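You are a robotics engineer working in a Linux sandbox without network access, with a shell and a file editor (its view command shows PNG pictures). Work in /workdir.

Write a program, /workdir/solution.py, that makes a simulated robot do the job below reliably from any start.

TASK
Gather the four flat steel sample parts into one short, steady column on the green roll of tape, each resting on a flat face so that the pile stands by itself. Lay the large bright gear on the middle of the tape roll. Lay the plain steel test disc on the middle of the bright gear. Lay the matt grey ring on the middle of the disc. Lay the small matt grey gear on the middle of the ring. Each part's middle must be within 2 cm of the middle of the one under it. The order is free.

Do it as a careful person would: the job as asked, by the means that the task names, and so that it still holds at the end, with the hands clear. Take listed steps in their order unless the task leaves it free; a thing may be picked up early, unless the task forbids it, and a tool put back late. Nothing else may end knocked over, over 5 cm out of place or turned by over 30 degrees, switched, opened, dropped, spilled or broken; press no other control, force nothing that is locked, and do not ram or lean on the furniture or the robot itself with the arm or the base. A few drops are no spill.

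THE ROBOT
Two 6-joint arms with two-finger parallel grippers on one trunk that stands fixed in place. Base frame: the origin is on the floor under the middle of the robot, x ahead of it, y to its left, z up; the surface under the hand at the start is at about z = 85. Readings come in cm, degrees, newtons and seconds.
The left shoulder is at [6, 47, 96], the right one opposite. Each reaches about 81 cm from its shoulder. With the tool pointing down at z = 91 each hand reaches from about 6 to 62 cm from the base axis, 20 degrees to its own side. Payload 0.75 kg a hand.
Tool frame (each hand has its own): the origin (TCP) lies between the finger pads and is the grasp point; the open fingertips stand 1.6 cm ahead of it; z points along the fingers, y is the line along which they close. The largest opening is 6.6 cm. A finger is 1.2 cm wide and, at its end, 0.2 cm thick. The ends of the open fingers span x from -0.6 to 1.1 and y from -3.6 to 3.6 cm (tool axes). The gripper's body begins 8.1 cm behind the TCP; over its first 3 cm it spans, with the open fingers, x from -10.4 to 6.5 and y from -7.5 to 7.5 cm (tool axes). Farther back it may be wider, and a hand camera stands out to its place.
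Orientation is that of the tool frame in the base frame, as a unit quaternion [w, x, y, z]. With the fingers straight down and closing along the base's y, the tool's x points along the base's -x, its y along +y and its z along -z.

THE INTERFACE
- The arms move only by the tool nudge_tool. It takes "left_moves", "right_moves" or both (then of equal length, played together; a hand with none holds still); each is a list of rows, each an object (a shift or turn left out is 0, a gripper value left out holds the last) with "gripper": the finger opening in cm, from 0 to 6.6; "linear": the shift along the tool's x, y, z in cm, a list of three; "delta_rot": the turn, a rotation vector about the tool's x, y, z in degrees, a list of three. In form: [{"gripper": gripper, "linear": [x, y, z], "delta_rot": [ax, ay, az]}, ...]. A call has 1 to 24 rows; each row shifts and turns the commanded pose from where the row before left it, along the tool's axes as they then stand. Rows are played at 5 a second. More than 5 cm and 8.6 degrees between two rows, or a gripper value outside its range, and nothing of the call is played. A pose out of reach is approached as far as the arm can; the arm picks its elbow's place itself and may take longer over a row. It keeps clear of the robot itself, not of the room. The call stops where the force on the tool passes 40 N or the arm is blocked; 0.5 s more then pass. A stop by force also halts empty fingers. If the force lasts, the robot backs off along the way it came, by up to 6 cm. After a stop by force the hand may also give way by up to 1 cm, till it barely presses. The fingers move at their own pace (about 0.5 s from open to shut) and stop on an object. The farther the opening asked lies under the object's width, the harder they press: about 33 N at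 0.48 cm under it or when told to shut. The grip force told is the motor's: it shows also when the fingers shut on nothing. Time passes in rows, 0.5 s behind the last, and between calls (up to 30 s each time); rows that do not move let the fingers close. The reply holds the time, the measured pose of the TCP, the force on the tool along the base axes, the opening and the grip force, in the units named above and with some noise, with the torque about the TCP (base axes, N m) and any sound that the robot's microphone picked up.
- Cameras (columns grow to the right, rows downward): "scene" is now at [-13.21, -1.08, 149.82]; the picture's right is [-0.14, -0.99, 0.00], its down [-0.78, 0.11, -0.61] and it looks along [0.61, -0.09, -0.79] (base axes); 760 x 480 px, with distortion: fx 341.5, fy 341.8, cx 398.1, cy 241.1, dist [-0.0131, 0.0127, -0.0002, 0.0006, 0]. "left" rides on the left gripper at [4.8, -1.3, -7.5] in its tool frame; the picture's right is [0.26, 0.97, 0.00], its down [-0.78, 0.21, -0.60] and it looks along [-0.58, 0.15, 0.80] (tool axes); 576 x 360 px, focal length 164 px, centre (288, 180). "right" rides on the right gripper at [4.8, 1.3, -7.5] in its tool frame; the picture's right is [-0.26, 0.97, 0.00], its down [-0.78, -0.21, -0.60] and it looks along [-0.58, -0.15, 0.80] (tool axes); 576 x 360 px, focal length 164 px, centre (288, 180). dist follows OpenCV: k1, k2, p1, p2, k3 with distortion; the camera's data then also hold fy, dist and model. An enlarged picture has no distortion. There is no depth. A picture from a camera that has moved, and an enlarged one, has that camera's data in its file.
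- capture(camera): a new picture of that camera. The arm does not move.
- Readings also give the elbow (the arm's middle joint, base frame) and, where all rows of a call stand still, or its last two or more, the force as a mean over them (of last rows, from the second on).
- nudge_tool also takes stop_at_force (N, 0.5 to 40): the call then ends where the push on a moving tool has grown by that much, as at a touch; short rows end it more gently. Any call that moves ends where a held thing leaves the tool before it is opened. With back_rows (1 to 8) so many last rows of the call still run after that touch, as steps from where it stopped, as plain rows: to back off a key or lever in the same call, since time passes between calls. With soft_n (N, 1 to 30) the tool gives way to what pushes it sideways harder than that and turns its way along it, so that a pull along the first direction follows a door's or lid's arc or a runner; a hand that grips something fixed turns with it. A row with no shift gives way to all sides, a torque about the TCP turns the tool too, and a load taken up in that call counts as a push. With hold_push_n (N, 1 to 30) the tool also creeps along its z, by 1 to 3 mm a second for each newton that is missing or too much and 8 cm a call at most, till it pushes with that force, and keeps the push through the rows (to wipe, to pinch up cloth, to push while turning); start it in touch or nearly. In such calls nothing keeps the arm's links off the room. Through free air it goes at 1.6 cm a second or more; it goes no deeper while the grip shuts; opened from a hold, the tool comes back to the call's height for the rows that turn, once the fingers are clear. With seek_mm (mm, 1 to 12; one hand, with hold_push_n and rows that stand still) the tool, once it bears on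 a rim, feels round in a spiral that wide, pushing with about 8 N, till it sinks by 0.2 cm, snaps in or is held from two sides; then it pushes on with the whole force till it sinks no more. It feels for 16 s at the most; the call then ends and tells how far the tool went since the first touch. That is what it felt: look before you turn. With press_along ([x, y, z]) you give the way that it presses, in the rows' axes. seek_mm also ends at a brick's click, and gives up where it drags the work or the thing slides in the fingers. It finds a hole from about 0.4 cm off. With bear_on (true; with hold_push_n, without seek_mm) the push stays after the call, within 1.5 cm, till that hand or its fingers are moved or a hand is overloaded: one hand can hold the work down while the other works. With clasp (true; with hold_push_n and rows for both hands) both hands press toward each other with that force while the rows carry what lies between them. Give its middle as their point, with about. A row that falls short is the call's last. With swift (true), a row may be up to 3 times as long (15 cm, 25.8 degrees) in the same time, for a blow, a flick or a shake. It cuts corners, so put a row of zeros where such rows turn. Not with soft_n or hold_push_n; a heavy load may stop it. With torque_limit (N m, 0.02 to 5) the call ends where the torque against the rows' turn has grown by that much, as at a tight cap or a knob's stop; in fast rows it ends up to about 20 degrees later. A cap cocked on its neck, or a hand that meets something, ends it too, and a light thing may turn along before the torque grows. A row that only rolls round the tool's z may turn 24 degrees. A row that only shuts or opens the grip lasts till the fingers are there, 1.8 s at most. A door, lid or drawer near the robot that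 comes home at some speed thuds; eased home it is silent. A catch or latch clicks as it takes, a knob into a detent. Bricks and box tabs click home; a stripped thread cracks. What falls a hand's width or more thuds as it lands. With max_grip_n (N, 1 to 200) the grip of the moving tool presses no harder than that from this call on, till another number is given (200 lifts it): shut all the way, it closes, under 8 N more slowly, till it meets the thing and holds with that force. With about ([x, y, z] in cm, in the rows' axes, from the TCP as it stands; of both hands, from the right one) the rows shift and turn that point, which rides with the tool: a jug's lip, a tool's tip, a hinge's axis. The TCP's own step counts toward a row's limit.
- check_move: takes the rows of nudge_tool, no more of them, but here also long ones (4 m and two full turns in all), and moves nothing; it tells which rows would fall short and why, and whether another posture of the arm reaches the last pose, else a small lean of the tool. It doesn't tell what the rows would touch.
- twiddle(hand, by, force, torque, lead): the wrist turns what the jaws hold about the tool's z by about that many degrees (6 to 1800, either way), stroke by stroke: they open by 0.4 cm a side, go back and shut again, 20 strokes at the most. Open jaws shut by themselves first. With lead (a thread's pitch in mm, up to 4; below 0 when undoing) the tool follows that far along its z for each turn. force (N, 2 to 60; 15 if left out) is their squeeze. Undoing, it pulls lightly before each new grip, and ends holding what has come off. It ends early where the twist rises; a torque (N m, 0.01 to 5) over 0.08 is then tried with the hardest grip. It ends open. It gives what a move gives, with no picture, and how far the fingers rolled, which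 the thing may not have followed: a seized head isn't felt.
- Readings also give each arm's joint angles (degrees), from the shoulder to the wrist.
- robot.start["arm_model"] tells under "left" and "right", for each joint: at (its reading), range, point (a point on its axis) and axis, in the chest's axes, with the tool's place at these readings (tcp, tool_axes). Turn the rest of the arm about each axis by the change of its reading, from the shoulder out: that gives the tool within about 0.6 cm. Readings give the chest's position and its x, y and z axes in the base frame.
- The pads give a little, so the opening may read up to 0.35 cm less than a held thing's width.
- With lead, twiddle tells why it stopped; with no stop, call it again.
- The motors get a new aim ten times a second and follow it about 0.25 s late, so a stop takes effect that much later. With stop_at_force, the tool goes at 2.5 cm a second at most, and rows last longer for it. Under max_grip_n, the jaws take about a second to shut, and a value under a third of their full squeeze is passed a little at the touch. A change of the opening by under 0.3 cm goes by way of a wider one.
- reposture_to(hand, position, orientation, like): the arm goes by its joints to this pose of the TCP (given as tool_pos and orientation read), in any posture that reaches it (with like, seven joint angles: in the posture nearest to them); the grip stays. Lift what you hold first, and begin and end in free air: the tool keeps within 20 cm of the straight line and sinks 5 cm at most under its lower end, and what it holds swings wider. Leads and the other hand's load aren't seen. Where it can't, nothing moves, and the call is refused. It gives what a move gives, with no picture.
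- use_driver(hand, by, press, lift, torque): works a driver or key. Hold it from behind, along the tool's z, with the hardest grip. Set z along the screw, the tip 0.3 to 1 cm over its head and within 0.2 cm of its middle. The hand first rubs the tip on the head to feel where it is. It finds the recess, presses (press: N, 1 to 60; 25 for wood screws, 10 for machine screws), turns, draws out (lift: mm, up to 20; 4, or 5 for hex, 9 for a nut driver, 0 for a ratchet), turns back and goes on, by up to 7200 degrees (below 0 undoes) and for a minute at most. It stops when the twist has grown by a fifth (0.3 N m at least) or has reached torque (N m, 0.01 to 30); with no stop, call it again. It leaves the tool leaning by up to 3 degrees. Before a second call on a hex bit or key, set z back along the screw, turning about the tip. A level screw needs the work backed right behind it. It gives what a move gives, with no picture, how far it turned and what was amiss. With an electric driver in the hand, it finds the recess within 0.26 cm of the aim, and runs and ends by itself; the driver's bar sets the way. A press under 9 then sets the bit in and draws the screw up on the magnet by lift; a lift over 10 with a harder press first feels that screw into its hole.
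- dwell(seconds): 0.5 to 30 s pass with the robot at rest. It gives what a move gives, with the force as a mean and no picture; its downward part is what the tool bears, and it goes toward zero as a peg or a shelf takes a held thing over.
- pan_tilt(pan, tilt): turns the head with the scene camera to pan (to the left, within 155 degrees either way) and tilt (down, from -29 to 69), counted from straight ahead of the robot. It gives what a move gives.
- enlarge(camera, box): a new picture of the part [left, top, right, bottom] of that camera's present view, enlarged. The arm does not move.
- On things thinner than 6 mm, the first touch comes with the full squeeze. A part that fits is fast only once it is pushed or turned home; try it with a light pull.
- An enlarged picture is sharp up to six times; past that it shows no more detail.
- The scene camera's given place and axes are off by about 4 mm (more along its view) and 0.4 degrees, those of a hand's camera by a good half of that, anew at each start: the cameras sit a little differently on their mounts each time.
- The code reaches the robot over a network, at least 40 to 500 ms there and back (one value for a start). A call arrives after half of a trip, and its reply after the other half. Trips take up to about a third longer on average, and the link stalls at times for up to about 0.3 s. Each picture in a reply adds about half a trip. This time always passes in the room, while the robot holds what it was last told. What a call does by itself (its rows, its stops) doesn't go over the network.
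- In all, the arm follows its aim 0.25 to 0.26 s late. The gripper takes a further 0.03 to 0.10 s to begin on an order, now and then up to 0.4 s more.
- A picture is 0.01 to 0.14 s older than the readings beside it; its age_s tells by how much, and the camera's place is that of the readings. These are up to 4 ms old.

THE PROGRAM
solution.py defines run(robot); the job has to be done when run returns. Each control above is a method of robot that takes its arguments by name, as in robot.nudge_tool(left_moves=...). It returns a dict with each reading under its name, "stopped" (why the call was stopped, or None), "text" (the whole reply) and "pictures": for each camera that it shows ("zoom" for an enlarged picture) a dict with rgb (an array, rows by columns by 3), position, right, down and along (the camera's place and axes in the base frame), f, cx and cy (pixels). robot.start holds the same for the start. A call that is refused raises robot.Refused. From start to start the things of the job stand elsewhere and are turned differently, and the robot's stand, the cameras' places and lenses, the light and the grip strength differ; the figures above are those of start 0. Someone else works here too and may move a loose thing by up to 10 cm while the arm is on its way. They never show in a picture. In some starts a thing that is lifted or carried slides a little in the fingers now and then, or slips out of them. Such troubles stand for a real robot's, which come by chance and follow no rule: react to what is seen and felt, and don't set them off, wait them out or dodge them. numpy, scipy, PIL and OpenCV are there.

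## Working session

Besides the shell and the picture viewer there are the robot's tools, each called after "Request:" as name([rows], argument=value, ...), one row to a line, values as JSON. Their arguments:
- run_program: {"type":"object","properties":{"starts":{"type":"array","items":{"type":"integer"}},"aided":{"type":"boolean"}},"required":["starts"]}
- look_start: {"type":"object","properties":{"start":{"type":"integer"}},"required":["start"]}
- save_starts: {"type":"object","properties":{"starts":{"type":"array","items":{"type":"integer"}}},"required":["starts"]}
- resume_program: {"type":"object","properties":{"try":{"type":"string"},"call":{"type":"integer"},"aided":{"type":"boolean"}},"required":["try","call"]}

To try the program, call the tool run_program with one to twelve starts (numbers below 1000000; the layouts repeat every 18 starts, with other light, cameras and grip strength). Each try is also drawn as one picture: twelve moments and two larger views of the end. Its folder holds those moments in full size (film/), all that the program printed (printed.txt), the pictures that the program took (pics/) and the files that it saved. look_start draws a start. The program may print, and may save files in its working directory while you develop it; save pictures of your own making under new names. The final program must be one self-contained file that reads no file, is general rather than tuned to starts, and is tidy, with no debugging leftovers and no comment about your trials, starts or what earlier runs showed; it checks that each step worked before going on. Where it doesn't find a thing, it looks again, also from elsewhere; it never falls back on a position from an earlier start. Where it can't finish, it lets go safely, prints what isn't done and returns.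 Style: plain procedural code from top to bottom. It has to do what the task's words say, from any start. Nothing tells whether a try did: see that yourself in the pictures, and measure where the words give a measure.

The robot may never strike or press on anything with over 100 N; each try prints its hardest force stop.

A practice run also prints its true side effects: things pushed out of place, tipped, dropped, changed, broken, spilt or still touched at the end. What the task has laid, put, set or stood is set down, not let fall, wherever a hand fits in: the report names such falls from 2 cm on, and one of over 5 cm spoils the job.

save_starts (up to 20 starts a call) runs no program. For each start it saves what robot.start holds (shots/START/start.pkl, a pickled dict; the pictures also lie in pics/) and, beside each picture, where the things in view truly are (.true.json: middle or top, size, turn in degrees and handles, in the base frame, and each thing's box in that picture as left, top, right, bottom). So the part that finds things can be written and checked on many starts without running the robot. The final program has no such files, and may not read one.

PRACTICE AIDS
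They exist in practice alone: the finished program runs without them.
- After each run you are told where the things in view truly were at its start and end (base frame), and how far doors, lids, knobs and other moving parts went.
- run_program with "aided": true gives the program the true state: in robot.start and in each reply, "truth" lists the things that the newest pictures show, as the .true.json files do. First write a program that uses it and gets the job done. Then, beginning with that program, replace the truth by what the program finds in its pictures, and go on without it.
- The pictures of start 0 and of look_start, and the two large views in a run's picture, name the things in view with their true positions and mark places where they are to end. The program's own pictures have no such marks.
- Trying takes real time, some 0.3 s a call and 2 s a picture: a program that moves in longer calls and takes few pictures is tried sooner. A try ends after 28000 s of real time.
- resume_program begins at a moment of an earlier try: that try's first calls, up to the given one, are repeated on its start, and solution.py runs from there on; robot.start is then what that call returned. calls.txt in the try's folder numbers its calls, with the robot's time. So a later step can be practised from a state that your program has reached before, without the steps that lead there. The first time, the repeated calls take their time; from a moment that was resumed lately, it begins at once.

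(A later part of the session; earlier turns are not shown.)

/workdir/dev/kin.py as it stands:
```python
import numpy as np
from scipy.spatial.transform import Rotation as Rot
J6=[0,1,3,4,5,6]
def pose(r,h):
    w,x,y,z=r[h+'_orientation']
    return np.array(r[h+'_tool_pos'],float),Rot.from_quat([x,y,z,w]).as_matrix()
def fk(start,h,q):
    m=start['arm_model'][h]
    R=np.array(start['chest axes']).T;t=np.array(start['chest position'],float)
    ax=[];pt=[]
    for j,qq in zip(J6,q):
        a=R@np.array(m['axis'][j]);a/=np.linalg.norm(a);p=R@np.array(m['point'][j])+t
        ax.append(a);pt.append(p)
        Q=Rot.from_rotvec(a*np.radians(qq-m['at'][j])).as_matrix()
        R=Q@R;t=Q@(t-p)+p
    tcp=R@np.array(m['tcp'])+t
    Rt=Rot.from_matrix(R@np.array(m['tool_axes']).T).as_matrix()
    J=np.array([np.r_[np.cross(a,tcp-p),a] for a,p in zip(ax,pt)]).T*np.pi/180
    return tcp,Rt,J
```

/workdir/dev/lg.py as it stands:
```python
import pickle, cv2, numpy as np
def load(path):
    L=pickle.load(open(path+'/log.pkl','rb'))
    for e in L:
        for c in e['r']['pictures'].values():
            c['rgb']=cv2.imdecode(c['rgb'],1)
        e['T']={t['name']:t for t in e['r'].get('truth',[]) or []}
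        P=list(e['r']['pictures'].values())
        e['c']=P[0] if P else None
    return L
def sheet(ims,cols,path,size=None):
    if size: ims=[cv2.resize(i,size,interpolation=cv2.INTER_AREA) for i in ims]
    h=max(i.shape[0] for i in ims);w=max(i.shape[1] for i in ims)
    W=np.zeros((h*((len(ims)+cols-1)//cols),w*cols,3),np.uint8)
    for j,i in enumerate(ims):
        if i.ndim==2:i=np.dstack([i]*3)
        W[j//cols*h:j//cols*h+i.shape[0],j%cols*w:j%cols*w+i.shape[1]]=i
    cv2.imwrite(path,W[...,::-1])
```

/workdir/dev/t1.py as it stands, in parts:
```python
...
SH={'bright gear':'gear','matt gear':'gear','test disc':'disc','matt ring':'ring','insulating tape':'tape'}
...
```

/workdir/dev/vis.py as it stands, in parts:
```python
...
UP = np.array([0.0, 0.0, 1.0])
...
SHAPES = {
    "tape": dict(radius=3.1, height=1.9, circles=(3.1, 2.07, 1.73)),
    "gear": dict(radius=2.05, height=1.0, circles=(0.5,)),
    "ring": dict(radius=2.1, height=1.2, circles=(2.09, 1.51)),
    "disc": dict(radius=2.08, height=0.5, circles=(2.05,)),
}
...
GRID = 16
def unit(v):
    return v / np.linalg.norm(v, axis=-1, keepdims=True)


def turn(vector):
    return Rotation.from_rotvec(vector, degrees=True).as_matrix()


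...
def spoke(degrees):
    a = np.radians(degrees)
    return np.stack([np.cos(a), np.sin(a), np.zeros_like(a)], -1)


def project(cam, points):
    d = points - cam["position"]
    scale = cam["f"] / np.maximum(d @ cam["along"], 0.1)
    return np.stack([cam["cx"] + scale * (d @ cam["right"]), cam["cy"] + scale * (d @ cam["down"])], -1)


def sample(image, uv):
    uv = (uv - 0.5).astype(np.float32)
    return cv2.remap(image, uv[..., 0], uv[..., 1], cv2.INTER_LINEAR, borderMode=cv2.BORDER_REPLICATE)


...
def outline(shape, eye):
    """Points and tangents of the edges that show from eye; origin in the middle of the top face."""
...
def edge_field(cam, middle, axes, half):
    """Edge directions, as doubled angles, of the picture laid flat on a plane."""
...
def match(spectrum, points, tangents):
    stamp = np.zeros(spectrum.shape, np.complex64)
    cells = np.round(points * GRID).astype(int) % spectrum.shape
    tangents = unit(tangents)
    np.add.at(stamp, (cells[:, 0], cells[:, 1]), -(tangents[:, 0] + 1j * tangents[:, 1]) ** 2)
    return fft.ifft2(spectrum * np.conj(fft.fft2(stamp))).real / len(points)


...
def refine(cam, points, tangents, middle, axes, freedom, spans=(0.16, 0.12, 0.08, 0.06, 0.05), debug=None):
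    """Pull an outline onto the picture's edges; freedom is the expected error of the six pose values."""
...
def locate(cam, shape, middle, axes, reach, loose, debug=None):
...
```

View /workdir/pics/a.png

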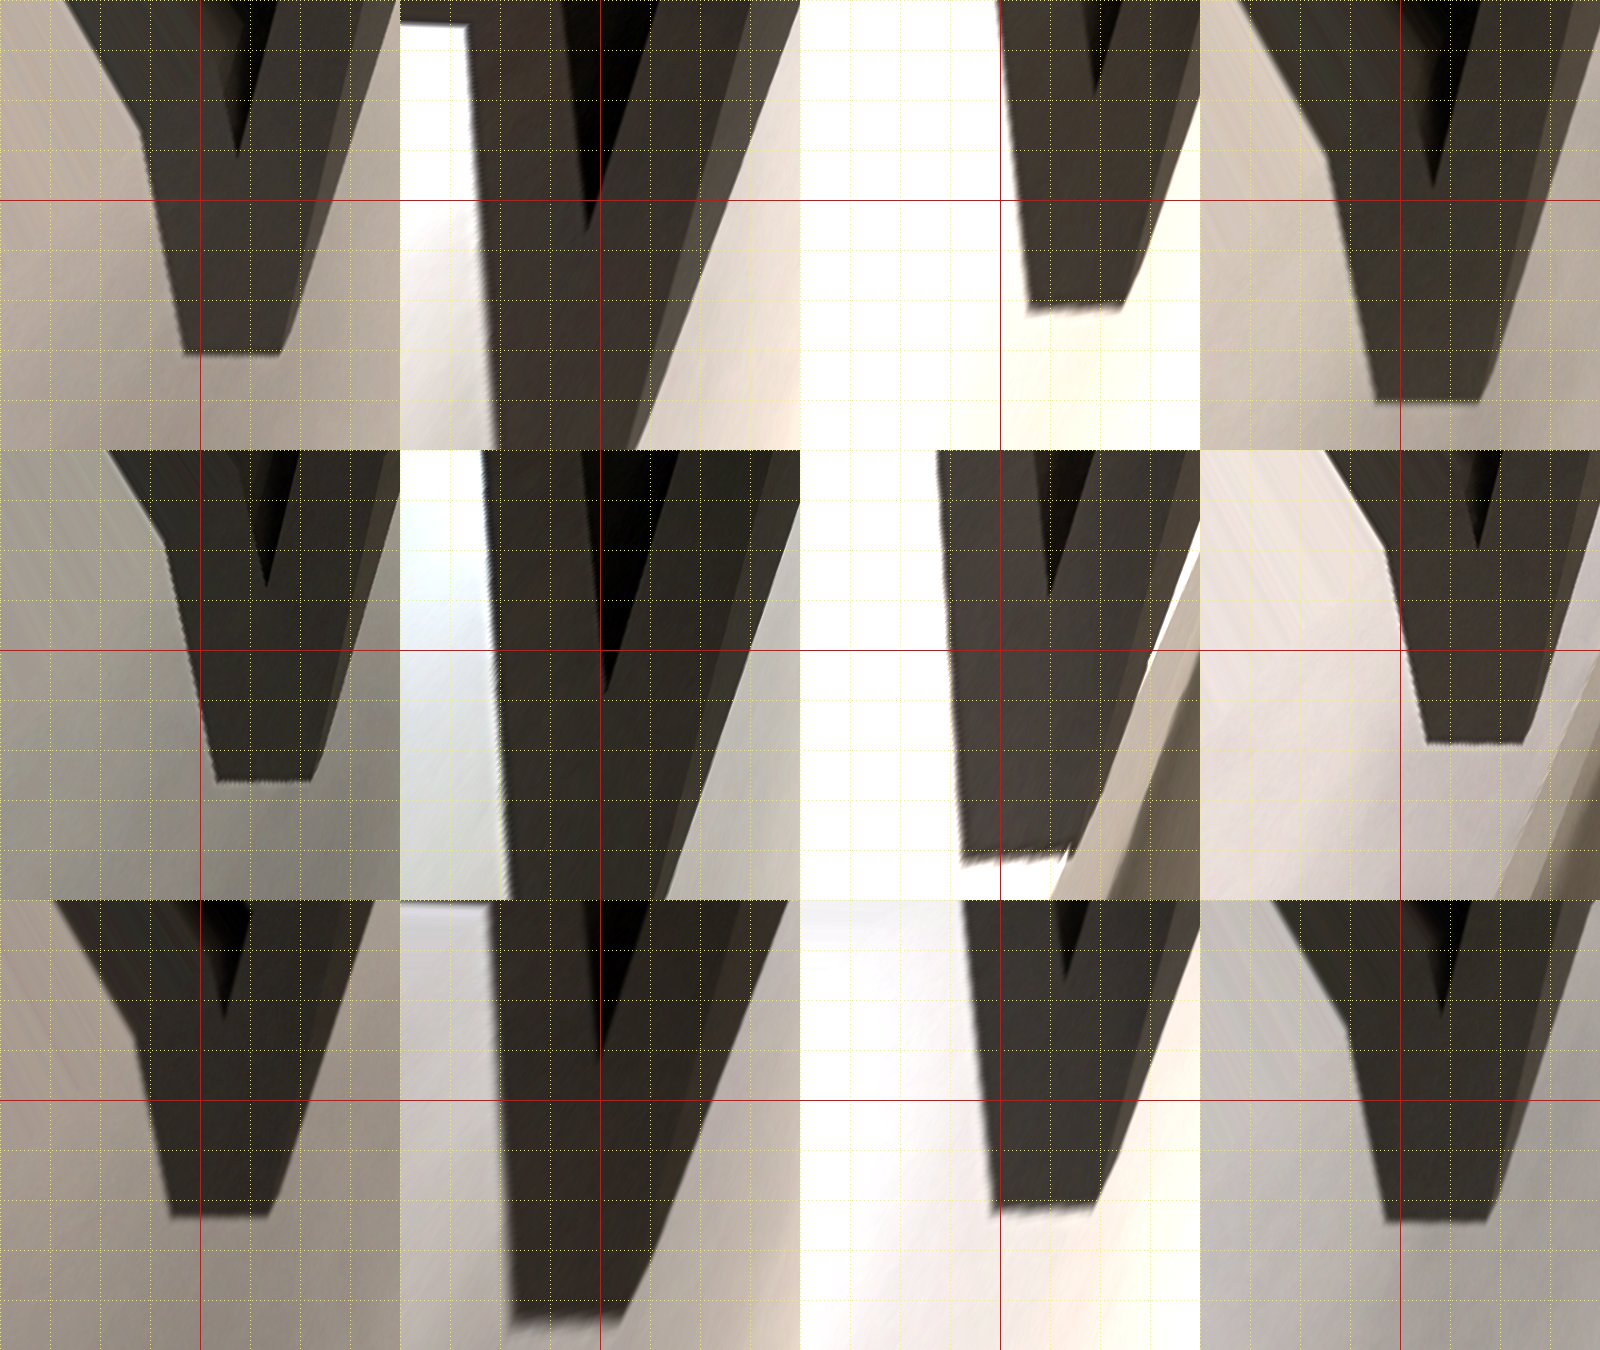

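```bash
cd /workdir/dev; cat > t3.py <<'EOF'
from lg import *
from vis import *
from kin import pose
np.set_printoptions(linewidth=200,suppress=True)
def camR(c): return np.array([c['right'],c['down'],c['along']]).T
def finger_outline(w,prm):
    x0,x1,zt,sb,sf,t0,st,sl=prm
    P=[];T=[];K=[]
    for sg in(-1,1):
        y=sg*w/2
        segs=[((x0,y,zt),(x1,y,zt)),((x0,y,zt),(x0-2*sb,y+sg*sl*2,zt-2)),((x1+.4*sf,y+sg*(t0+.4*st),zt-.4),(x1+1.8*sf,y+sg*(t0+1.8*st),zt-1.8))]
        for k,(a,b) in enumerate(segs):
            a=np.array(a);b=np.array(b)
            for s in np.linspace(.1,.9,12):P.append(a+s*(b-a));T.append(unit(b-a));K.append(k+3*(sg>0))
    return np.array(P),np.array(T),np.array(K)
D=[]
for s in (0,1,3,5,10):
    L=load(f'../runs/003_start{s}');st=L[0]['r']
    for e in L:
        if e['tag']=='go':g=e
        if e['tag']=='finger' and e['g']>4:
            h=e['h'];p,R=pose(st,h);c0=st['pictures'][h]
            c=dict(e['c'],position=(c0['position']-p)@R,right=c0['right']@R,down=c0['down']@R,along=c0['along']@R)
            D.append((s,h,g['r'][h+'_gripper_width'],c))
def fit(c,w,prm,m0=None):
    P,T,K=finger_outline(w,prm);best=None
    for m in ([m0] if m0 is not None else [np.array([a,b,0.]) for a in(-.25,0,.25) for b in(-.25,0,.25)]):
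        d={};r=refine(c,P,T,m,np.eye(3),(1,1,1,.01,.01,.01),(.25,.16,.1,.06,.05) if m0 is None else (.06,.05,.05),d)
        if best is None or r[0]>best[0]:best=r+(d,K)
    return best
prm=np.array([-.2,.8,1.6,.19,.24,.1,.45,0])
M=[fit(c,w,prm)[1] for s,h,w,c in D]
from scipy.optimize import minimize
def cost(x):
    p=prm.copy();p[[0,3,5,6]]=x
    return -np.mean([fit(c,w,p,m)[0] for (s,h,w,c),m in zip(D,M)])
x=prm[[0,3,5,6]]
o=minimize(cost,x,method='Nelder-Mead',options=dict(maxfev=150,initial_simplex=np.vstack([x,x+.05*np.eye(4)])))
prm[[0,3,5,6]]=o.x;print(prm,o.fun)
ims=[];ms=[]
for s,h,w,c in D:
    q,m,A,d,K=fit(c,w,prm);ms.append(m)
    print(s,h,w,c['position'].round(2),round(q,2),m.round(2),[round(float(np.median(d['res'][K==k])),1) for k in range(6)])
    im=np.clip(c['rgb']*1.6,0,255).astype(np.uint8)
    for u,v in project(c,m+finger_outline(w,prm)[0]): cv2.circle(im,(int((u-.5)*16),int((v-.5)*16)),10,(255,0,0),-1,cv2.LINE_AA,4)
    ims.append(im)
print(np.mean(ms,0),np.std(ms,0))
sheet(ims[:9],3,'../pics/a.png')
ms=[]
for i in range(18):
    st=pickle.load(open(f'../shots/{i}/start.pkl','rb'))
    for h in('right','left'):
        p,R=pose(st,h);c0=st['pictures'][h]
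        c=dict(c0,position=(c0['position']-p)@R,right=c0['right']@R,down=c0['down']@R,along=c0['along']@R)
        q,m,A,d,K=fit(c,6.6,prm);ms.append(m);print(i,h,c['position'].round(2),round(q,2),m.round(2))
print(np.mean(ms,0),np.std(ms,0))
EOF
python3 t3.py
```

```text
[-0.10470136  0.8         1.6         0.2009532   0.24        0.38246644  0.33288374  0.        ] -0.7504164994479275
0 right 4.12 [ 4.8   1.14 -7.43] 0.65 [-0.33 -0.24  0.39] [-0.4, -0.6, -0.4, -0.0, 2.5, -1.3]
0 right 6.6 [ 4.8   1.14 -7.43] 0.72 [-0.29 -0.22  0.33] [0.1, 0.2, -0.3, 0.1, 1.2, -2.2]
0 left 4.1 [ 4.82 -1.2  -7.33] 0.76 [ 0.02 -0.22  0.11] [-0.2, -2.1, -0.1, 0.2, 0.7, -0.4]
0 left 6.57 [ 4.82 -1.2  -7.33] 0.77 [ 0.04 -0.23  0.09] [-0.4, -1.8, -0.4, -0.2, -0.2, -0.4]
1 right 4.14 [ 4.75  1.33 -7.45] 0.82 [ 0.07 -0.01 -0.09] [-0.0, -0.0, -0.1, 0.1, 1.9, -0.1]
1 right 6.61 [ 4.75  1.33 -7.45] 0.76 [ 0.08 -0.   -0.11] [0.5, 1.0, -0.2, 0.3, 1.6, 0.0]
1 left 4.09 [ 4.74 -1.35 -7.38] 0.79 [ 0.13 -0.28 -0.09] [-0.3, -2.1, -0.1, 0.1, 0.4, -0.3]
1 left 6.59 [ 4.74 -1.35 -7.38] 0.72 [ 0.13 -0.28 -0.08] [-0.4, -1.7, -0.4, -0.7, -0.7, -0.2]
3 right 4.11 [ 4.73  1.22 -7.44] 0.81 [ 0.01 -0.28  0.29] [0.1, 0.1, 0.2, 0.3, 1.9, 0.2]
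3 right 6.61 [ 4.73  1.22 -7.44] 0.66 [ 0.02 -0.27  0.27] [0.5, 1.0, 0.4, 0.4, 2.1, 0.5]
3 left 4.02 [ 4.89 -1.27 -7.39] 0.76 [ 0.21  0.14 -0.4 ] [0.0, -1.8, 0.3, 0.4, 0.5, 0.1]
3 left 6.52 [ 4.89 -1.27 -7.39] 0.78 [ 0.2   0.14 -0.36] [-0.2, -2.4, 0.2, -0.2, -0.4, 0.5]
5 right 4.1 [ 4.8   1.23 -7.45] 0.75 [-0.37 -0.16 -0.12] [-0.2, -0.6, 0.3, 0.2, 2.0, 0.1]
5 right 6.59 [ 4.8   1.23 -7.45] 0.72 [-0.36 -0.15 -0.14] [0.4, 0.2, 0.6, 0.5, 2.8, 0.6]
5 left 4.06 [ 4.8  -1.16 -7.4 ] 0.77 [ 0.03 -0.01 -0.52] [-0.0, -2.1, 0.1, 0.3, 0.7, -0.0]
5 left 6.59 [ 4.8  -1.16 -7.4 ] 0.81 [ 0.02 -0.02 -0.46] [-0.3, -1.8, -0.0, -0.3, -0.4, 0.1]
10 right 4.12 [ 4.71  1.23 -7.47] 0.68 [ 0.01  0.04 -0.37] [-0.5, -0.8, -0.4, -0.1, 1.3, -0.7]
10 right 6.6 [ 4.71  1.23 -7.47] 0.73 [ 0.01  0.05 -0.38] [-0.0, 0.1, -0.8, 0.1, 1.8, -0.8]
10 left 4.14 [ 4.86 -1.32 -7.39] 0.78 [ 0.12 -0.13 -0.17] [-0.1, -2.1, 0.0, 0.2, 0.5, -0.1]
10 left 6.59 [ 4.86 -1.32 -7.39] 0.78 [ 0.13 -0.14 -0.17] [-0.5, -1.9, -0.3, -0.4, -0.4, -0.2]
[-0.00657048 -0.1126309  -0.09851898] [0.17691611 0.13895411 0.26692813]
0 right [ 4.8   1.14 -7.43] 0.73 [-0.26 -0.21  0.2 ]
0 left [ 4.82 -1.2  -7.33] 0.78 [ 0.04 -0.22  0.01]
1 right [ 4.75  1.33 -7.45] 0.84 [ 0.1   0.01 -0.21]
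1 left [ 4.74 -1.35 -7.38] 0.83 [ 0.14 -0.28 -0.14]
2 right [ 4.7   1.22 -7.45] 0.83 [ 0.04 -0.   -0.16]
2 left [ 4.84 -1.32 -7.36] 0.81 [ 0.28 -0.11 -0.32]
3 right [ 4.73  1.22 -7.44] 0.78 [ 0.05 -0.25  0.15]
3 left [ 4.89 -1.27 -7.39] 0.83 [ 0.18  0.15 -0.37]
4 right [ 4.7   1.21 -7.45] 0.78 [ 0.05 -0.14  0.06]
4 left [ 4.86 -1.29 -7.33] 0.75 [0.23 0.2  0.05]
5 right [ 4.8   1.23 -7.45] 0.68 [-0.34 -0.15 -0.27]
5 left [ 4.8  -1.16 -7.4 ] 0.8 [ 0.06 -0.03 -0.63]
6 right [ 4.72  1.31 -7.46] 0.76 [-0.11 -0.24 -0.01]
6 left [ 4.77 -1.36 -7.36] 0.76 [-0.13 -0.4   0.2 ]
7 right [ 4.81  1.19 -7.44] 0.83 [ 0.1  -0.07  0.03]
7 left [ 4.75 -1.16 -7.4 ] 0.8 [-0.1   0.04  0.37]
8 right [ 4.84  1.32 -7.42] 0.75 [-0.05  0.07  0.12]
8 left [ 4.66 -1.24 -7.35] 0.83 [ 0.02 -0.01 -0.28]
9 right [ 4.69  1.35 -7.49] 0.72 [-0.03 -0.06  0.02]
9 left [ 4.76 -1.33 -7.42] 0.86 [-0.17 -0.32  0.31]
10 right [ 4.71  1.23 -7.47] 0.75 [ 0.03  0.05 -0.51]
10 left [ 4.86 -1.32 -7.39] 0.8 [ 0.14 -0.14 -0.27]
11 right [ 4.82  1.15 -7.43] 0.84 [-0.11 -0.25 -0.05]
11 left [ 4.82 -1.16 -7.35] 0.8 [-0.15 -0.13  0.05]
12 right [ 4.84  1.27 -7.45] 0.76 [-0.15  0.08 -0.05]
12 left [ 4.72 -1.15 -7.36] 0.8 [ 0.07  0.15 -0.16]
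13 right [ 4.72  1.2  -7.44] 0.74 [ 0.18 -0.08 -0.05]
13 left [ 4.83 -1.25 -7.41] 0.8 [ 0.06  0.19 -0.22]
14 right [ 4.86  1.26 -7.46] 0.83 [ 0.47  0.05 -0.38]
14 left [ 4.7  -1.17 -7.35] 0.79 [-0.17  0.22 -0.18]
15 right [ 4.84  1.33 -7.43] 0.79 [0.13 0.12 0.  ]
15 left [ 4.68 -1.25 -7.34] 0.84 [-0.04 -0.4   0.09]
16 right [ 4.78  1.36 -7.44] 0.78 [-0.07  0.1   0.04]
16 left [ 4.72 -1.37 -7.37] 0.79 [-0.11 -0.13  0.27]
17 right [ 4.82  1.24 -7.44] 0.8 [0.12 0.04 0.12]
17 left [ 4.67 -1.19 -7.34] 0.8 [-0.2  -0.05  0.14]
[ 0.00882717 -0.06155834 -0.05570459] [0.15962201 0.16457573 0.22524976]
```

View /workdir/pics/a.png

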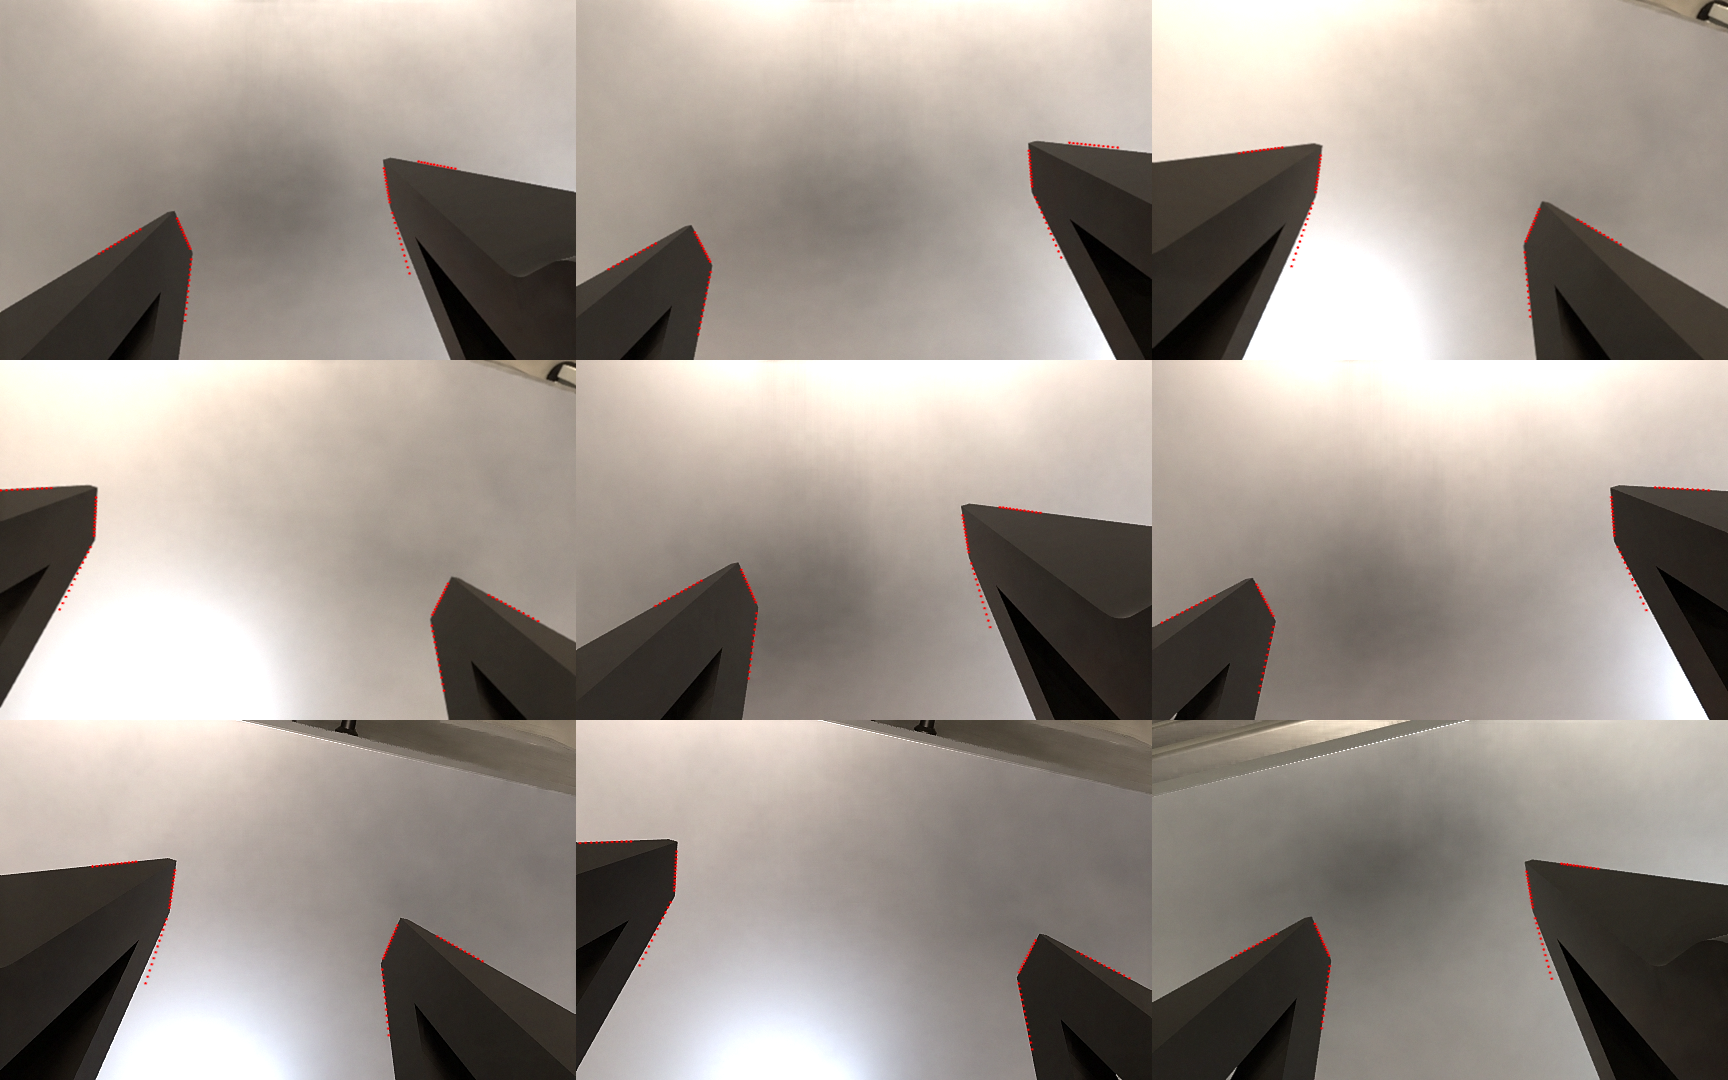

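```bash
cd /workdir/dev; sed -i 's/\[\[0,3,5,6\]\]/[[0,3,4,5,6,7]]/g; s/np.eye(4)/np.eye(6)/; s/maxfev=150/maxfev=500/; s/prm=np.array(\[-.2,.8,1.6,.19,.24,.1,.45,0\])/prm=np.array([-.2,.8,1.6,.24,.24,.15,.4,.06])/' t3.py; python3 t3.py | (head -23; tail -1)
cat > t4.py <<'EOF'
from lg import *
from vis import *
from t1 import SH,draw
from scipy import ndimage
import time
np.set_printoptions(linewidth=200,suppress=True)
def scan(cam,middle,half):
    out=[]
    for shape,size in SHAPES.items():
        mid=np.r_[middle,85+size['height']]
        field,places=edge_field(cam,mid,np.eye(3),half)
        sp=fft.fft2(field)
        P,T=outline(shape,UP);T=T[P[:,2]==0];P=P[P[:,2]==0]
        sc=np.max([match(sp,(P@turn([0,0,a]).T)[:,:2],(T@turn([0,0,a]).T)[:,:2]) for a in (np.arange(5)*4 if shape=='gear' else (0,))],0)
        pk=np.argwhere((sc==ndimage.maximum_filter(sc,2*GRID))&(sc>.35))
        for i,j in pk:
            q,m,A=locate(cam,shape,places[i,j],np.eye(3),.3,False)
            out.append((shape,sc[i,j],q,m))
    return out
ims=[]
for s in (0,1,3,5,10):
    L=load(f'../runs/003_start{s}');T=[e for e in L if e['tag']=='scene'][0]['T']
    for e,y in zip([e for e in L if e['tag']=='tile'],(20,-3,-26)):
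        t0=time.time();o=scan(e['c'],(40,y),(22,30));print(s,y,time.time()-t0);ims.append(e['c']['rgb'])
        for sh,sc,q,m in sorted(o,key=lambda a:a[3][1].round()):
            n=min(SH,key=lambda n:np.linalg.norm(m[:2]-T[n]['centre'][:2]))
            r={'gear':1.1,'ring':1.8,'disc':1.5,'tape':2.6}[sh]
            col=np.median(sample(e['c']['rgb'],project(e['c'],m+r*spoke(np.arange(0,360.,10)))[None])[0],0)
            bg=np.median(sample(e['c']['rgb'],project(e['c'],m+4*spoke(np.arange(0,360.,10)))[None])[0],0)
            d=m[:2]-T[n]['centre'][:2]
            if q>.4 or SH[n]==sh: print('   ',sh,'%.2f %.2f'%(sc,q),n,d.round(2),'OK' if SH[n]==sh and np.linalg.norm(d)<2 else '',col,bg)
sheet(ims[3:9],2,'../pics/a.png')
EOF
python3 t4.py
```

```text
[-0.17342314  0.8         1.6         0.34935577  0.18739887  0.22579393  0.47837262  0.09634374] -0.9053011088459652
0 right 4.12 [ 4.8   1.14 -7.43] 0.82 [-0.29 -0.24  0.41] [-0.3, -0.1, -0.8, -0.4, -0.1, -0.9]
0 right 6.6 [ 4.8   1.14 -7.43] 0.74 [-0.25 -0.23  0.33] [-0.5, -0.3, -1.1, -0.5, -0.2, -0.9]
0 left 4.1 [ 4.82 -1.2  -7.33] 0.96 [ 0.08 -0.22  0.12] [-0.2, -0.2, -0.1, -0.0, 0.0, -0.3]
0 left 6.57 [ 4.82 -1.2  -7.33] 0.89 [ 0.1  -0.22  0.09] [-0.3, -0.3, -0.5, -0.1, -0.0, -0.4]
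1 right 4.14 [ 4.75  1.33 -7.45] 0.96 [ 0.12 -0.01 -0.08] [0.1, 0.2, -0.2, -0.1, -0.1, -0.1]
1 right 6.61 [ 4.75  1.33 -7.45] 0.94 [ 0.14 -0.01 -0.11] [0.3, 0.5, -0.2, -0.1, -0.2, 0.1]
1 left 4.09 [ 4.74 -1.35 -7.38] 0.96 [ 0.18 -0.28 -0.07] [-0.1, 0.0, -0.2, -0.1, -0.1, -0.1]
1 left 6.59 [ 4.74 -1.35 -7.38] 0.88 [ 0.18 -0.28 -0.08] [-0.1, 0.1, -0.6, -0.4, -0.4, -0.2]
3 right 4.11 [ 4.73  1.22 -7.44] 0.95 [ 0.06 -0.28  0.31] [0.3, 0.2, 0.1, 0.1, 0.0, 0.3]
3 right 6.61 [ 4.73  1.22 -7.44] 0.86 [ 0.08 -0.27  0.27] [0.5, 0.5, 0.4, 0.2, -0.0, 0.6]
3 left 4.02 [ 4.89 -1.27 -7.39] 0.94 [ 0.27  0.14 -0.39] [0.0, -0.2, 0.4, 0.2, 0.3, 0.2]
3 left 6.52 [ 4.89 -1.27 -7.39] 0.93 [ 0.26  0.15 -0.36] [0.1, -0.0, 0.3, 0.1, 0.0, 0.4]
5 right 4.1 [ 4.8   1.23 -7.45] 0.95 [-0.32 -0.16 -0.12] [0.0, -0.1, 0.2, 0.2, 0.2, 0.1]
5 right 6.59 [ 4.8   1.23 -7.45] 0.86 [-0.3  -0.15 -0.14] [0.2, 0.0, 0.6, 0.5, 0.2, 0.5]
5 left 4.06 [ 4.8  -1.16 -7.4 ] 0.96 [ 0.09 -0.01 -0.51] [-0.0, -0.1, 0.2, 0.2, 0.2, 0.1]
5 left 6.59 [ 4.8  -1.16 -7.4 ] 0.92 [ 0.07 -0.01 -0.46] [0.0, 0.1, -0.1, -0.1, -0.1, 0.0]
10 right 4.12 [ 4.71  1.23 -7.47] 0.86 [ 0.06  0.04 -0.36] [-0.4, -0.3, -0.6, -0.3, 0.0, -0.8]
10 right 6.6 [ 4.71  1.23 -7.47] 0.84 [ 0.07  0.05 -0.38] [-0.3, -0.1, -0.6, -0.3, -0.1, -0.9]
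10 left 4.14 [ 4.86 -1.32 -7.39] 0.98 [ 0.17 -0.13 -0.16] [-0.1, -0.1, -0.0, 0.0, 0.0, -0.1]
10 left 6.59 [ 4.86 -1.32 -7.39] 0.92 [ 0.18 -0.13 -0.17] [-0.1, 0.0, -0.4, -0.3, -0.1, -0.3]
[ 0.04679783 -0.11343444 -0.09316094] [0.17901283 0.13937694 0.26909788]
0 right [ 4.8   1.14 -7.43] 0.8 [-0.21 -0.21  0.2 ]
0 20 0.5210919380187988
    gear 0.71 0.80 matt gear [-0.54 -0.34] OK [127. 122. 112.] [136.5 142.5 147. ]
    ring 0.88 0.62 matt ring [-0.47 -0.35] OK [127. 122. 111.] [124.  126.5 127.5]
    disc 0.83 0.51 matt ring [-0.05 -0.13]  [70.5 68.  61. ] [124.  126.  127.5]
0 -3 0.5260391235351562
    gear 0.72 0.79 bright gear [-1.14 -0.35] OK [134. 129. 118.] [107.  107.  103.5]
    disc 0.94 0.67 test disc [-0.93 -0.31] OK [148. 144. 134.] [119. 119. 117.]
    disc 0.98 0.47 insulating tape [ 0.41 -0.55]  [81.  73.  56.5] [119.  122.5 122. ]
    tape 0.36 0.25 insulating tape [-2.36 -0.28]  [54.5 75.  47.5] [105.  117.  105.5]
    tape 0.96 0.66 insulating tape [-0.84 -0.42] OK [ 63.  116.   62.5] [120.  123.  122.5]
    ring 0.62 0.44 insulating tape [-0.23 -0.48]  [184.5 163.  126.5] [119.5 123.  121.5]
    gear 0.70 0.80 matt gear [-0.53 -0.35] OK [127. 123. 112.] [136.5 143.  147.5]
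0 -26 0.4873967170715332
    gear 0.75 0.80 bright gear [-1.14 -0.34] OK [135. 130. 118.] [107.  107.5 104.5]
    disc 0.94 0.63 test disc [-0.93 -0.3 ] OK [147.5 144.  134. ] [119. 120. 117.]
    disc 0.98 0.47 insulating tape [ 0.41 -0.56]  [82.5 73.5 56.5] [118.  122.5 122. ]
    tape 0.36 0.26 insulating tape [-2.37 -0.3 ]  [56.  75.  47.5] [104.5 116.  106.5]
    tape 0.96 0.67 insulating tape [-0.85 -0.41] OK [ 63.  116.5  62. ] [119.  123.  123.5]
    ring 0.61 0.44 insulating tape [-0.23 -0.46]  [184.5 163.5 126.5] [119.  123.  122.5]
1 20 0.5745220184326172
    tape 0.37 0.22 insulating tape [-2.58  0.02]  [63.  78.  53.5] [113.  122.5 119.5]
    tape 0.97 0.75 insulating tape [-1.07 -0.02] OK [ 66. 121.  69.] [129.  137.  144.5]
    ring 0.64 0.53 insulating tape [-0.44 -0.03]  [179.5 158.  124. ] [128.  135.5 144. ]
    gear 0.74 0.72 matt gear [-1.06 -0.01] OK [131. 127. 118.] [140.5 146.5 154. ]
    ring 0.93 0.70 matt ring [-1.12 -0.05] OK [127. 124. 117.] [163. 180. 196.]
1 -3 0.5749952793121338
    gear 0.83 0.71 bright gear [-1.09  0.  ] OK [136. 131. 122.] [109. 108. 108.]
    disc 0.92 0.53 test disc [-1.16 -0.01] OK [153. 151. 143.] [124. 126. 127.]
    tape 0.38 0.24 insulating tape [-2.58  0.03]  [63.5 77.  51. ] [112.5 124.  117.5]
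    tape 0.97 0.74 insulating tape [-1.07 -0.02] OK [ 66.  121.   68.5] [129.  136.5 144. ]
    ring 0.62 0.52 insulating tape [-0.44 -0.03]  [182.  160.5 125. ] [128.5 136.5 143.5]
    gear 0.75 0.73 matt gear [-1.06 -0.02] OK [131. 127. 118.] [140.5 147.  154. ]
    ring 0.93 0.70 matt ring [-1.12 -0.06] OK [127. 124. 117.] [163.5 179.5 196.5]
1 -26 0.47733521461486816
    gear 0.83 0.73 bright gear [-1.08  0.01] OK [136. 131. 122.] [109.  109.  107.5]
    disc 0.93 0.53 test disc [-1.15 -0.  ] OK [153.5 151.  143. ] [124. 125. 126.]
    tape 0.47 0.41 insulating tape [-1.06  0.  ] OK [ 67.5 119.   67. ] [109.  122.  111.5]
3 20 0.5234124660491943
    tape 0.97 0.81 insulating tape [0.03 0.31] OK [ 68.  123.   69.5] [132. 137. 142.]
    ring 0.64 0.56 insulating tape [0.74 0.31]  [184.5 163.  126.5] [133.  137.5 143. ]
    gear 0.74 0.75 matt gear [-0.04  0.27] OK [130. 126. 116.] [169. 181. 194.]
    ring 0.86 0.66 matt ring [-0.18  0.24] OK [133. 128. 118.] [144.5 151.  159. ]
3 -3 0.5884597301483154
    gear 0.83 0.76 bright gear [0.22 0.18] OK [145. 139. 127.] [117. 116. 114.]
    ring 0.54 0.45 test disc [-0.5   0.41]  [152.5 148.5 138. ] [126. 126. 124.]
    disc 0.93 0.51 test disc [0.09 0.22] OK [154.  149.  138.5] [127.  126.5 124. ]
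    tape 0.97 0.81 insulating tape [0.03 0.32] OK [ 68. 123.  70.] [132.5 138.  143. ]
    ring 0.63 0.57 insulating tape [0.74 0.31]  [182. 160. 124.] [133. 138. 143.]
    gear 0.73 0.76 matt gear [-0.04  0.27] OK [131. 126. 116.] [168.  179.5 193. ]
    ring 0.83 0.66 matt ring [-0.19  0.24] OK [133.  128.  118.5] [145.  152.5 161.5]
    disc 0.77 0.43 matt ring [0.27 0.42]  [73. 70. 63.] [145.  152.5 161. ]
3 -26 0.4797368049621582
    gear 0.80 0.75 bright gear [0.22 0.17] OK [145. 139. 127.] [117.  116.  113.5]
    ring 0.54 0.44 test disc [-0.5   0.41]  [153.5 148.5 138. ] [126. 126. 125.]
    disc 0.93 0.53 test disc [0.08 0.22] OK [154.  149.5 139. ] [126. 126. 125.]
    tape 0.46 0.40 insulating tape [0.04 0.33] OK [ 69.5 121.   69. ] [113.5 127.5 105.5]
5 20 0.5494043827056885
    disc 0.73 0.46 test disc [ 1.02 -0.02] OK [130.  123.5 116. ] [108.  105.5 106. ]
    tape 0.36 0.26 insulating tape [-0.48 -0.02] OK [48.  57.5 37. ] [88.5 98.  83.5]
    tape 0.96 0.81 insulating tape [ 1.18 -0.08] OK [53.5 96.  52. ] [105.  107.5 111. ]
    ring 0.63 0.52 insulating tape [ 1.83 -0.09]  [136.5 115.5  88. ] [105.5 107.5 111. ]
    gear 0.69 0.63 matt gear [0.99 0.06] OK [109. 101.  91.] [115.5 116.  117. ]
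    ring 0.78 0.61 matt ring [1.11 0.16] OK [107.  99.  91.] [112.  112.5 115.5]
    disc 0.74 0.48 matt ring [ 0.74 -0.  ]  [64.  60.5 59. ] [111.5 112.  115. ]
5 -3 0.5356714725494385
    gear 0.74 0.65 bright gear [ 1.   -0.22] OK [117. 108.  98.] [94. 90. 87.]
    ring 0.53 0.44 test disc [ 0.48 -0.03]  [130.  124.  116.5] [107.5 104.5 104. ]
    disc 0.86 0.54 test disc [ 0.89 -0.09] OK [130. 123. 116.] [107.5 105.  104. ]
    tape 0.35 0.27 insulating tape [-0.47 -0.01] OK [49.5 58.  35. ] [87.5 97.  82.5]
    tape 0.96 0.81 insulating tape [ 1.19 -0.08] OK [53.5 96.  52. ] [106.  107.5 111. ]
    ring 0.63 0.51 insulating tape [ 1.84 -0.09]  [137.  117.   89.5] [106.5 107.5 111. ]
    gear 0.70 0.63 matt gear [0.99 0.06] OK [109. 101.  91.] [115.5 116.  115.5]
5 -26 0.48987889289855957
    gear 0.73 0.68 bright gear [ 1.   -0.22] OK [117. 108.  98.] [93. 90. 87.]
    disc 0.70 0.45 test disc [ 0.9  -0.09] OK [129. 123. 116.] [106. 103. 102.]
    tape 0.47 0.40 insulating tape [ 1.19 -0.09] OK [55.  94.5 51. ] [89.  96.5 77. ]
10 20 0.5057075023651123
    tape 0.94 0.73 insulating tape [-0.2 -0.9] OK [ 64. 109.  59.] [125. 122. 125.]
    ring 0.64 0.54 insulating tape [ 0.44 -0.91]  [175.  144.5 109. ] [124.  121.  125.5]
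    gear 0.75 0.72 matt gear [-0.22 -0.89] OK [124.  112.  102.5] [190.  196.5 212. ]
    ring 0.85 0.60 matt ring [-0.18 -0.88] OK [125. 113. 103.] [120.5 114.5 114.5]
    disc 0.79 0.44 matt ring [ 0.27 -0.62]  [73.5 65.5 57.5] [120.5 114.5 115. ]
10 -3 0.540184497833252
    disc 0.95 0.50 test disc [-0.24 -0.88] OK [152. 138. 125.] [122. 114. 109.]
    gear 0.75 0.78 bright gear [-0.22 -0.89] OK [148. 136. 126.] [121.5 115.  113. ]
    tape 0.36 0.23 insulating tape [-1.75 -0.81] OK [61.5 67.5 43.5] [107.5 112.5 104.5]
    tape 0.97 0.74 insulating tape [-0.2  -0.89] OK [ 64.  109.   59.5] [124.  121.5 125.5]
    ring 0.64 0.54 insulating tape [ 0.44 -0.92]  [174.  144.5 109.5] [123.5 121.5 124.5]
    gear 0.75 0.72 matt gear [-0.22 -0.89] OK [124. 112. 103.] [190.  196.5 212. ]
10 -26 0.48322391510009766
    disc 0.95 0.51 test disc [-0.23 -0.88] OK [152. 138. 125.] [122. 113. 109.]
    gear 0.75 0.77 bright gear [-0.22 -0.89] OK [148. 136. 126.] [121.5 115.  113. ]
    tape 0.61 0.53 insulating tape [-0.2  -0.87] OK [ 64.5 108.5  59.5] [117.5 114.   91. ]
```

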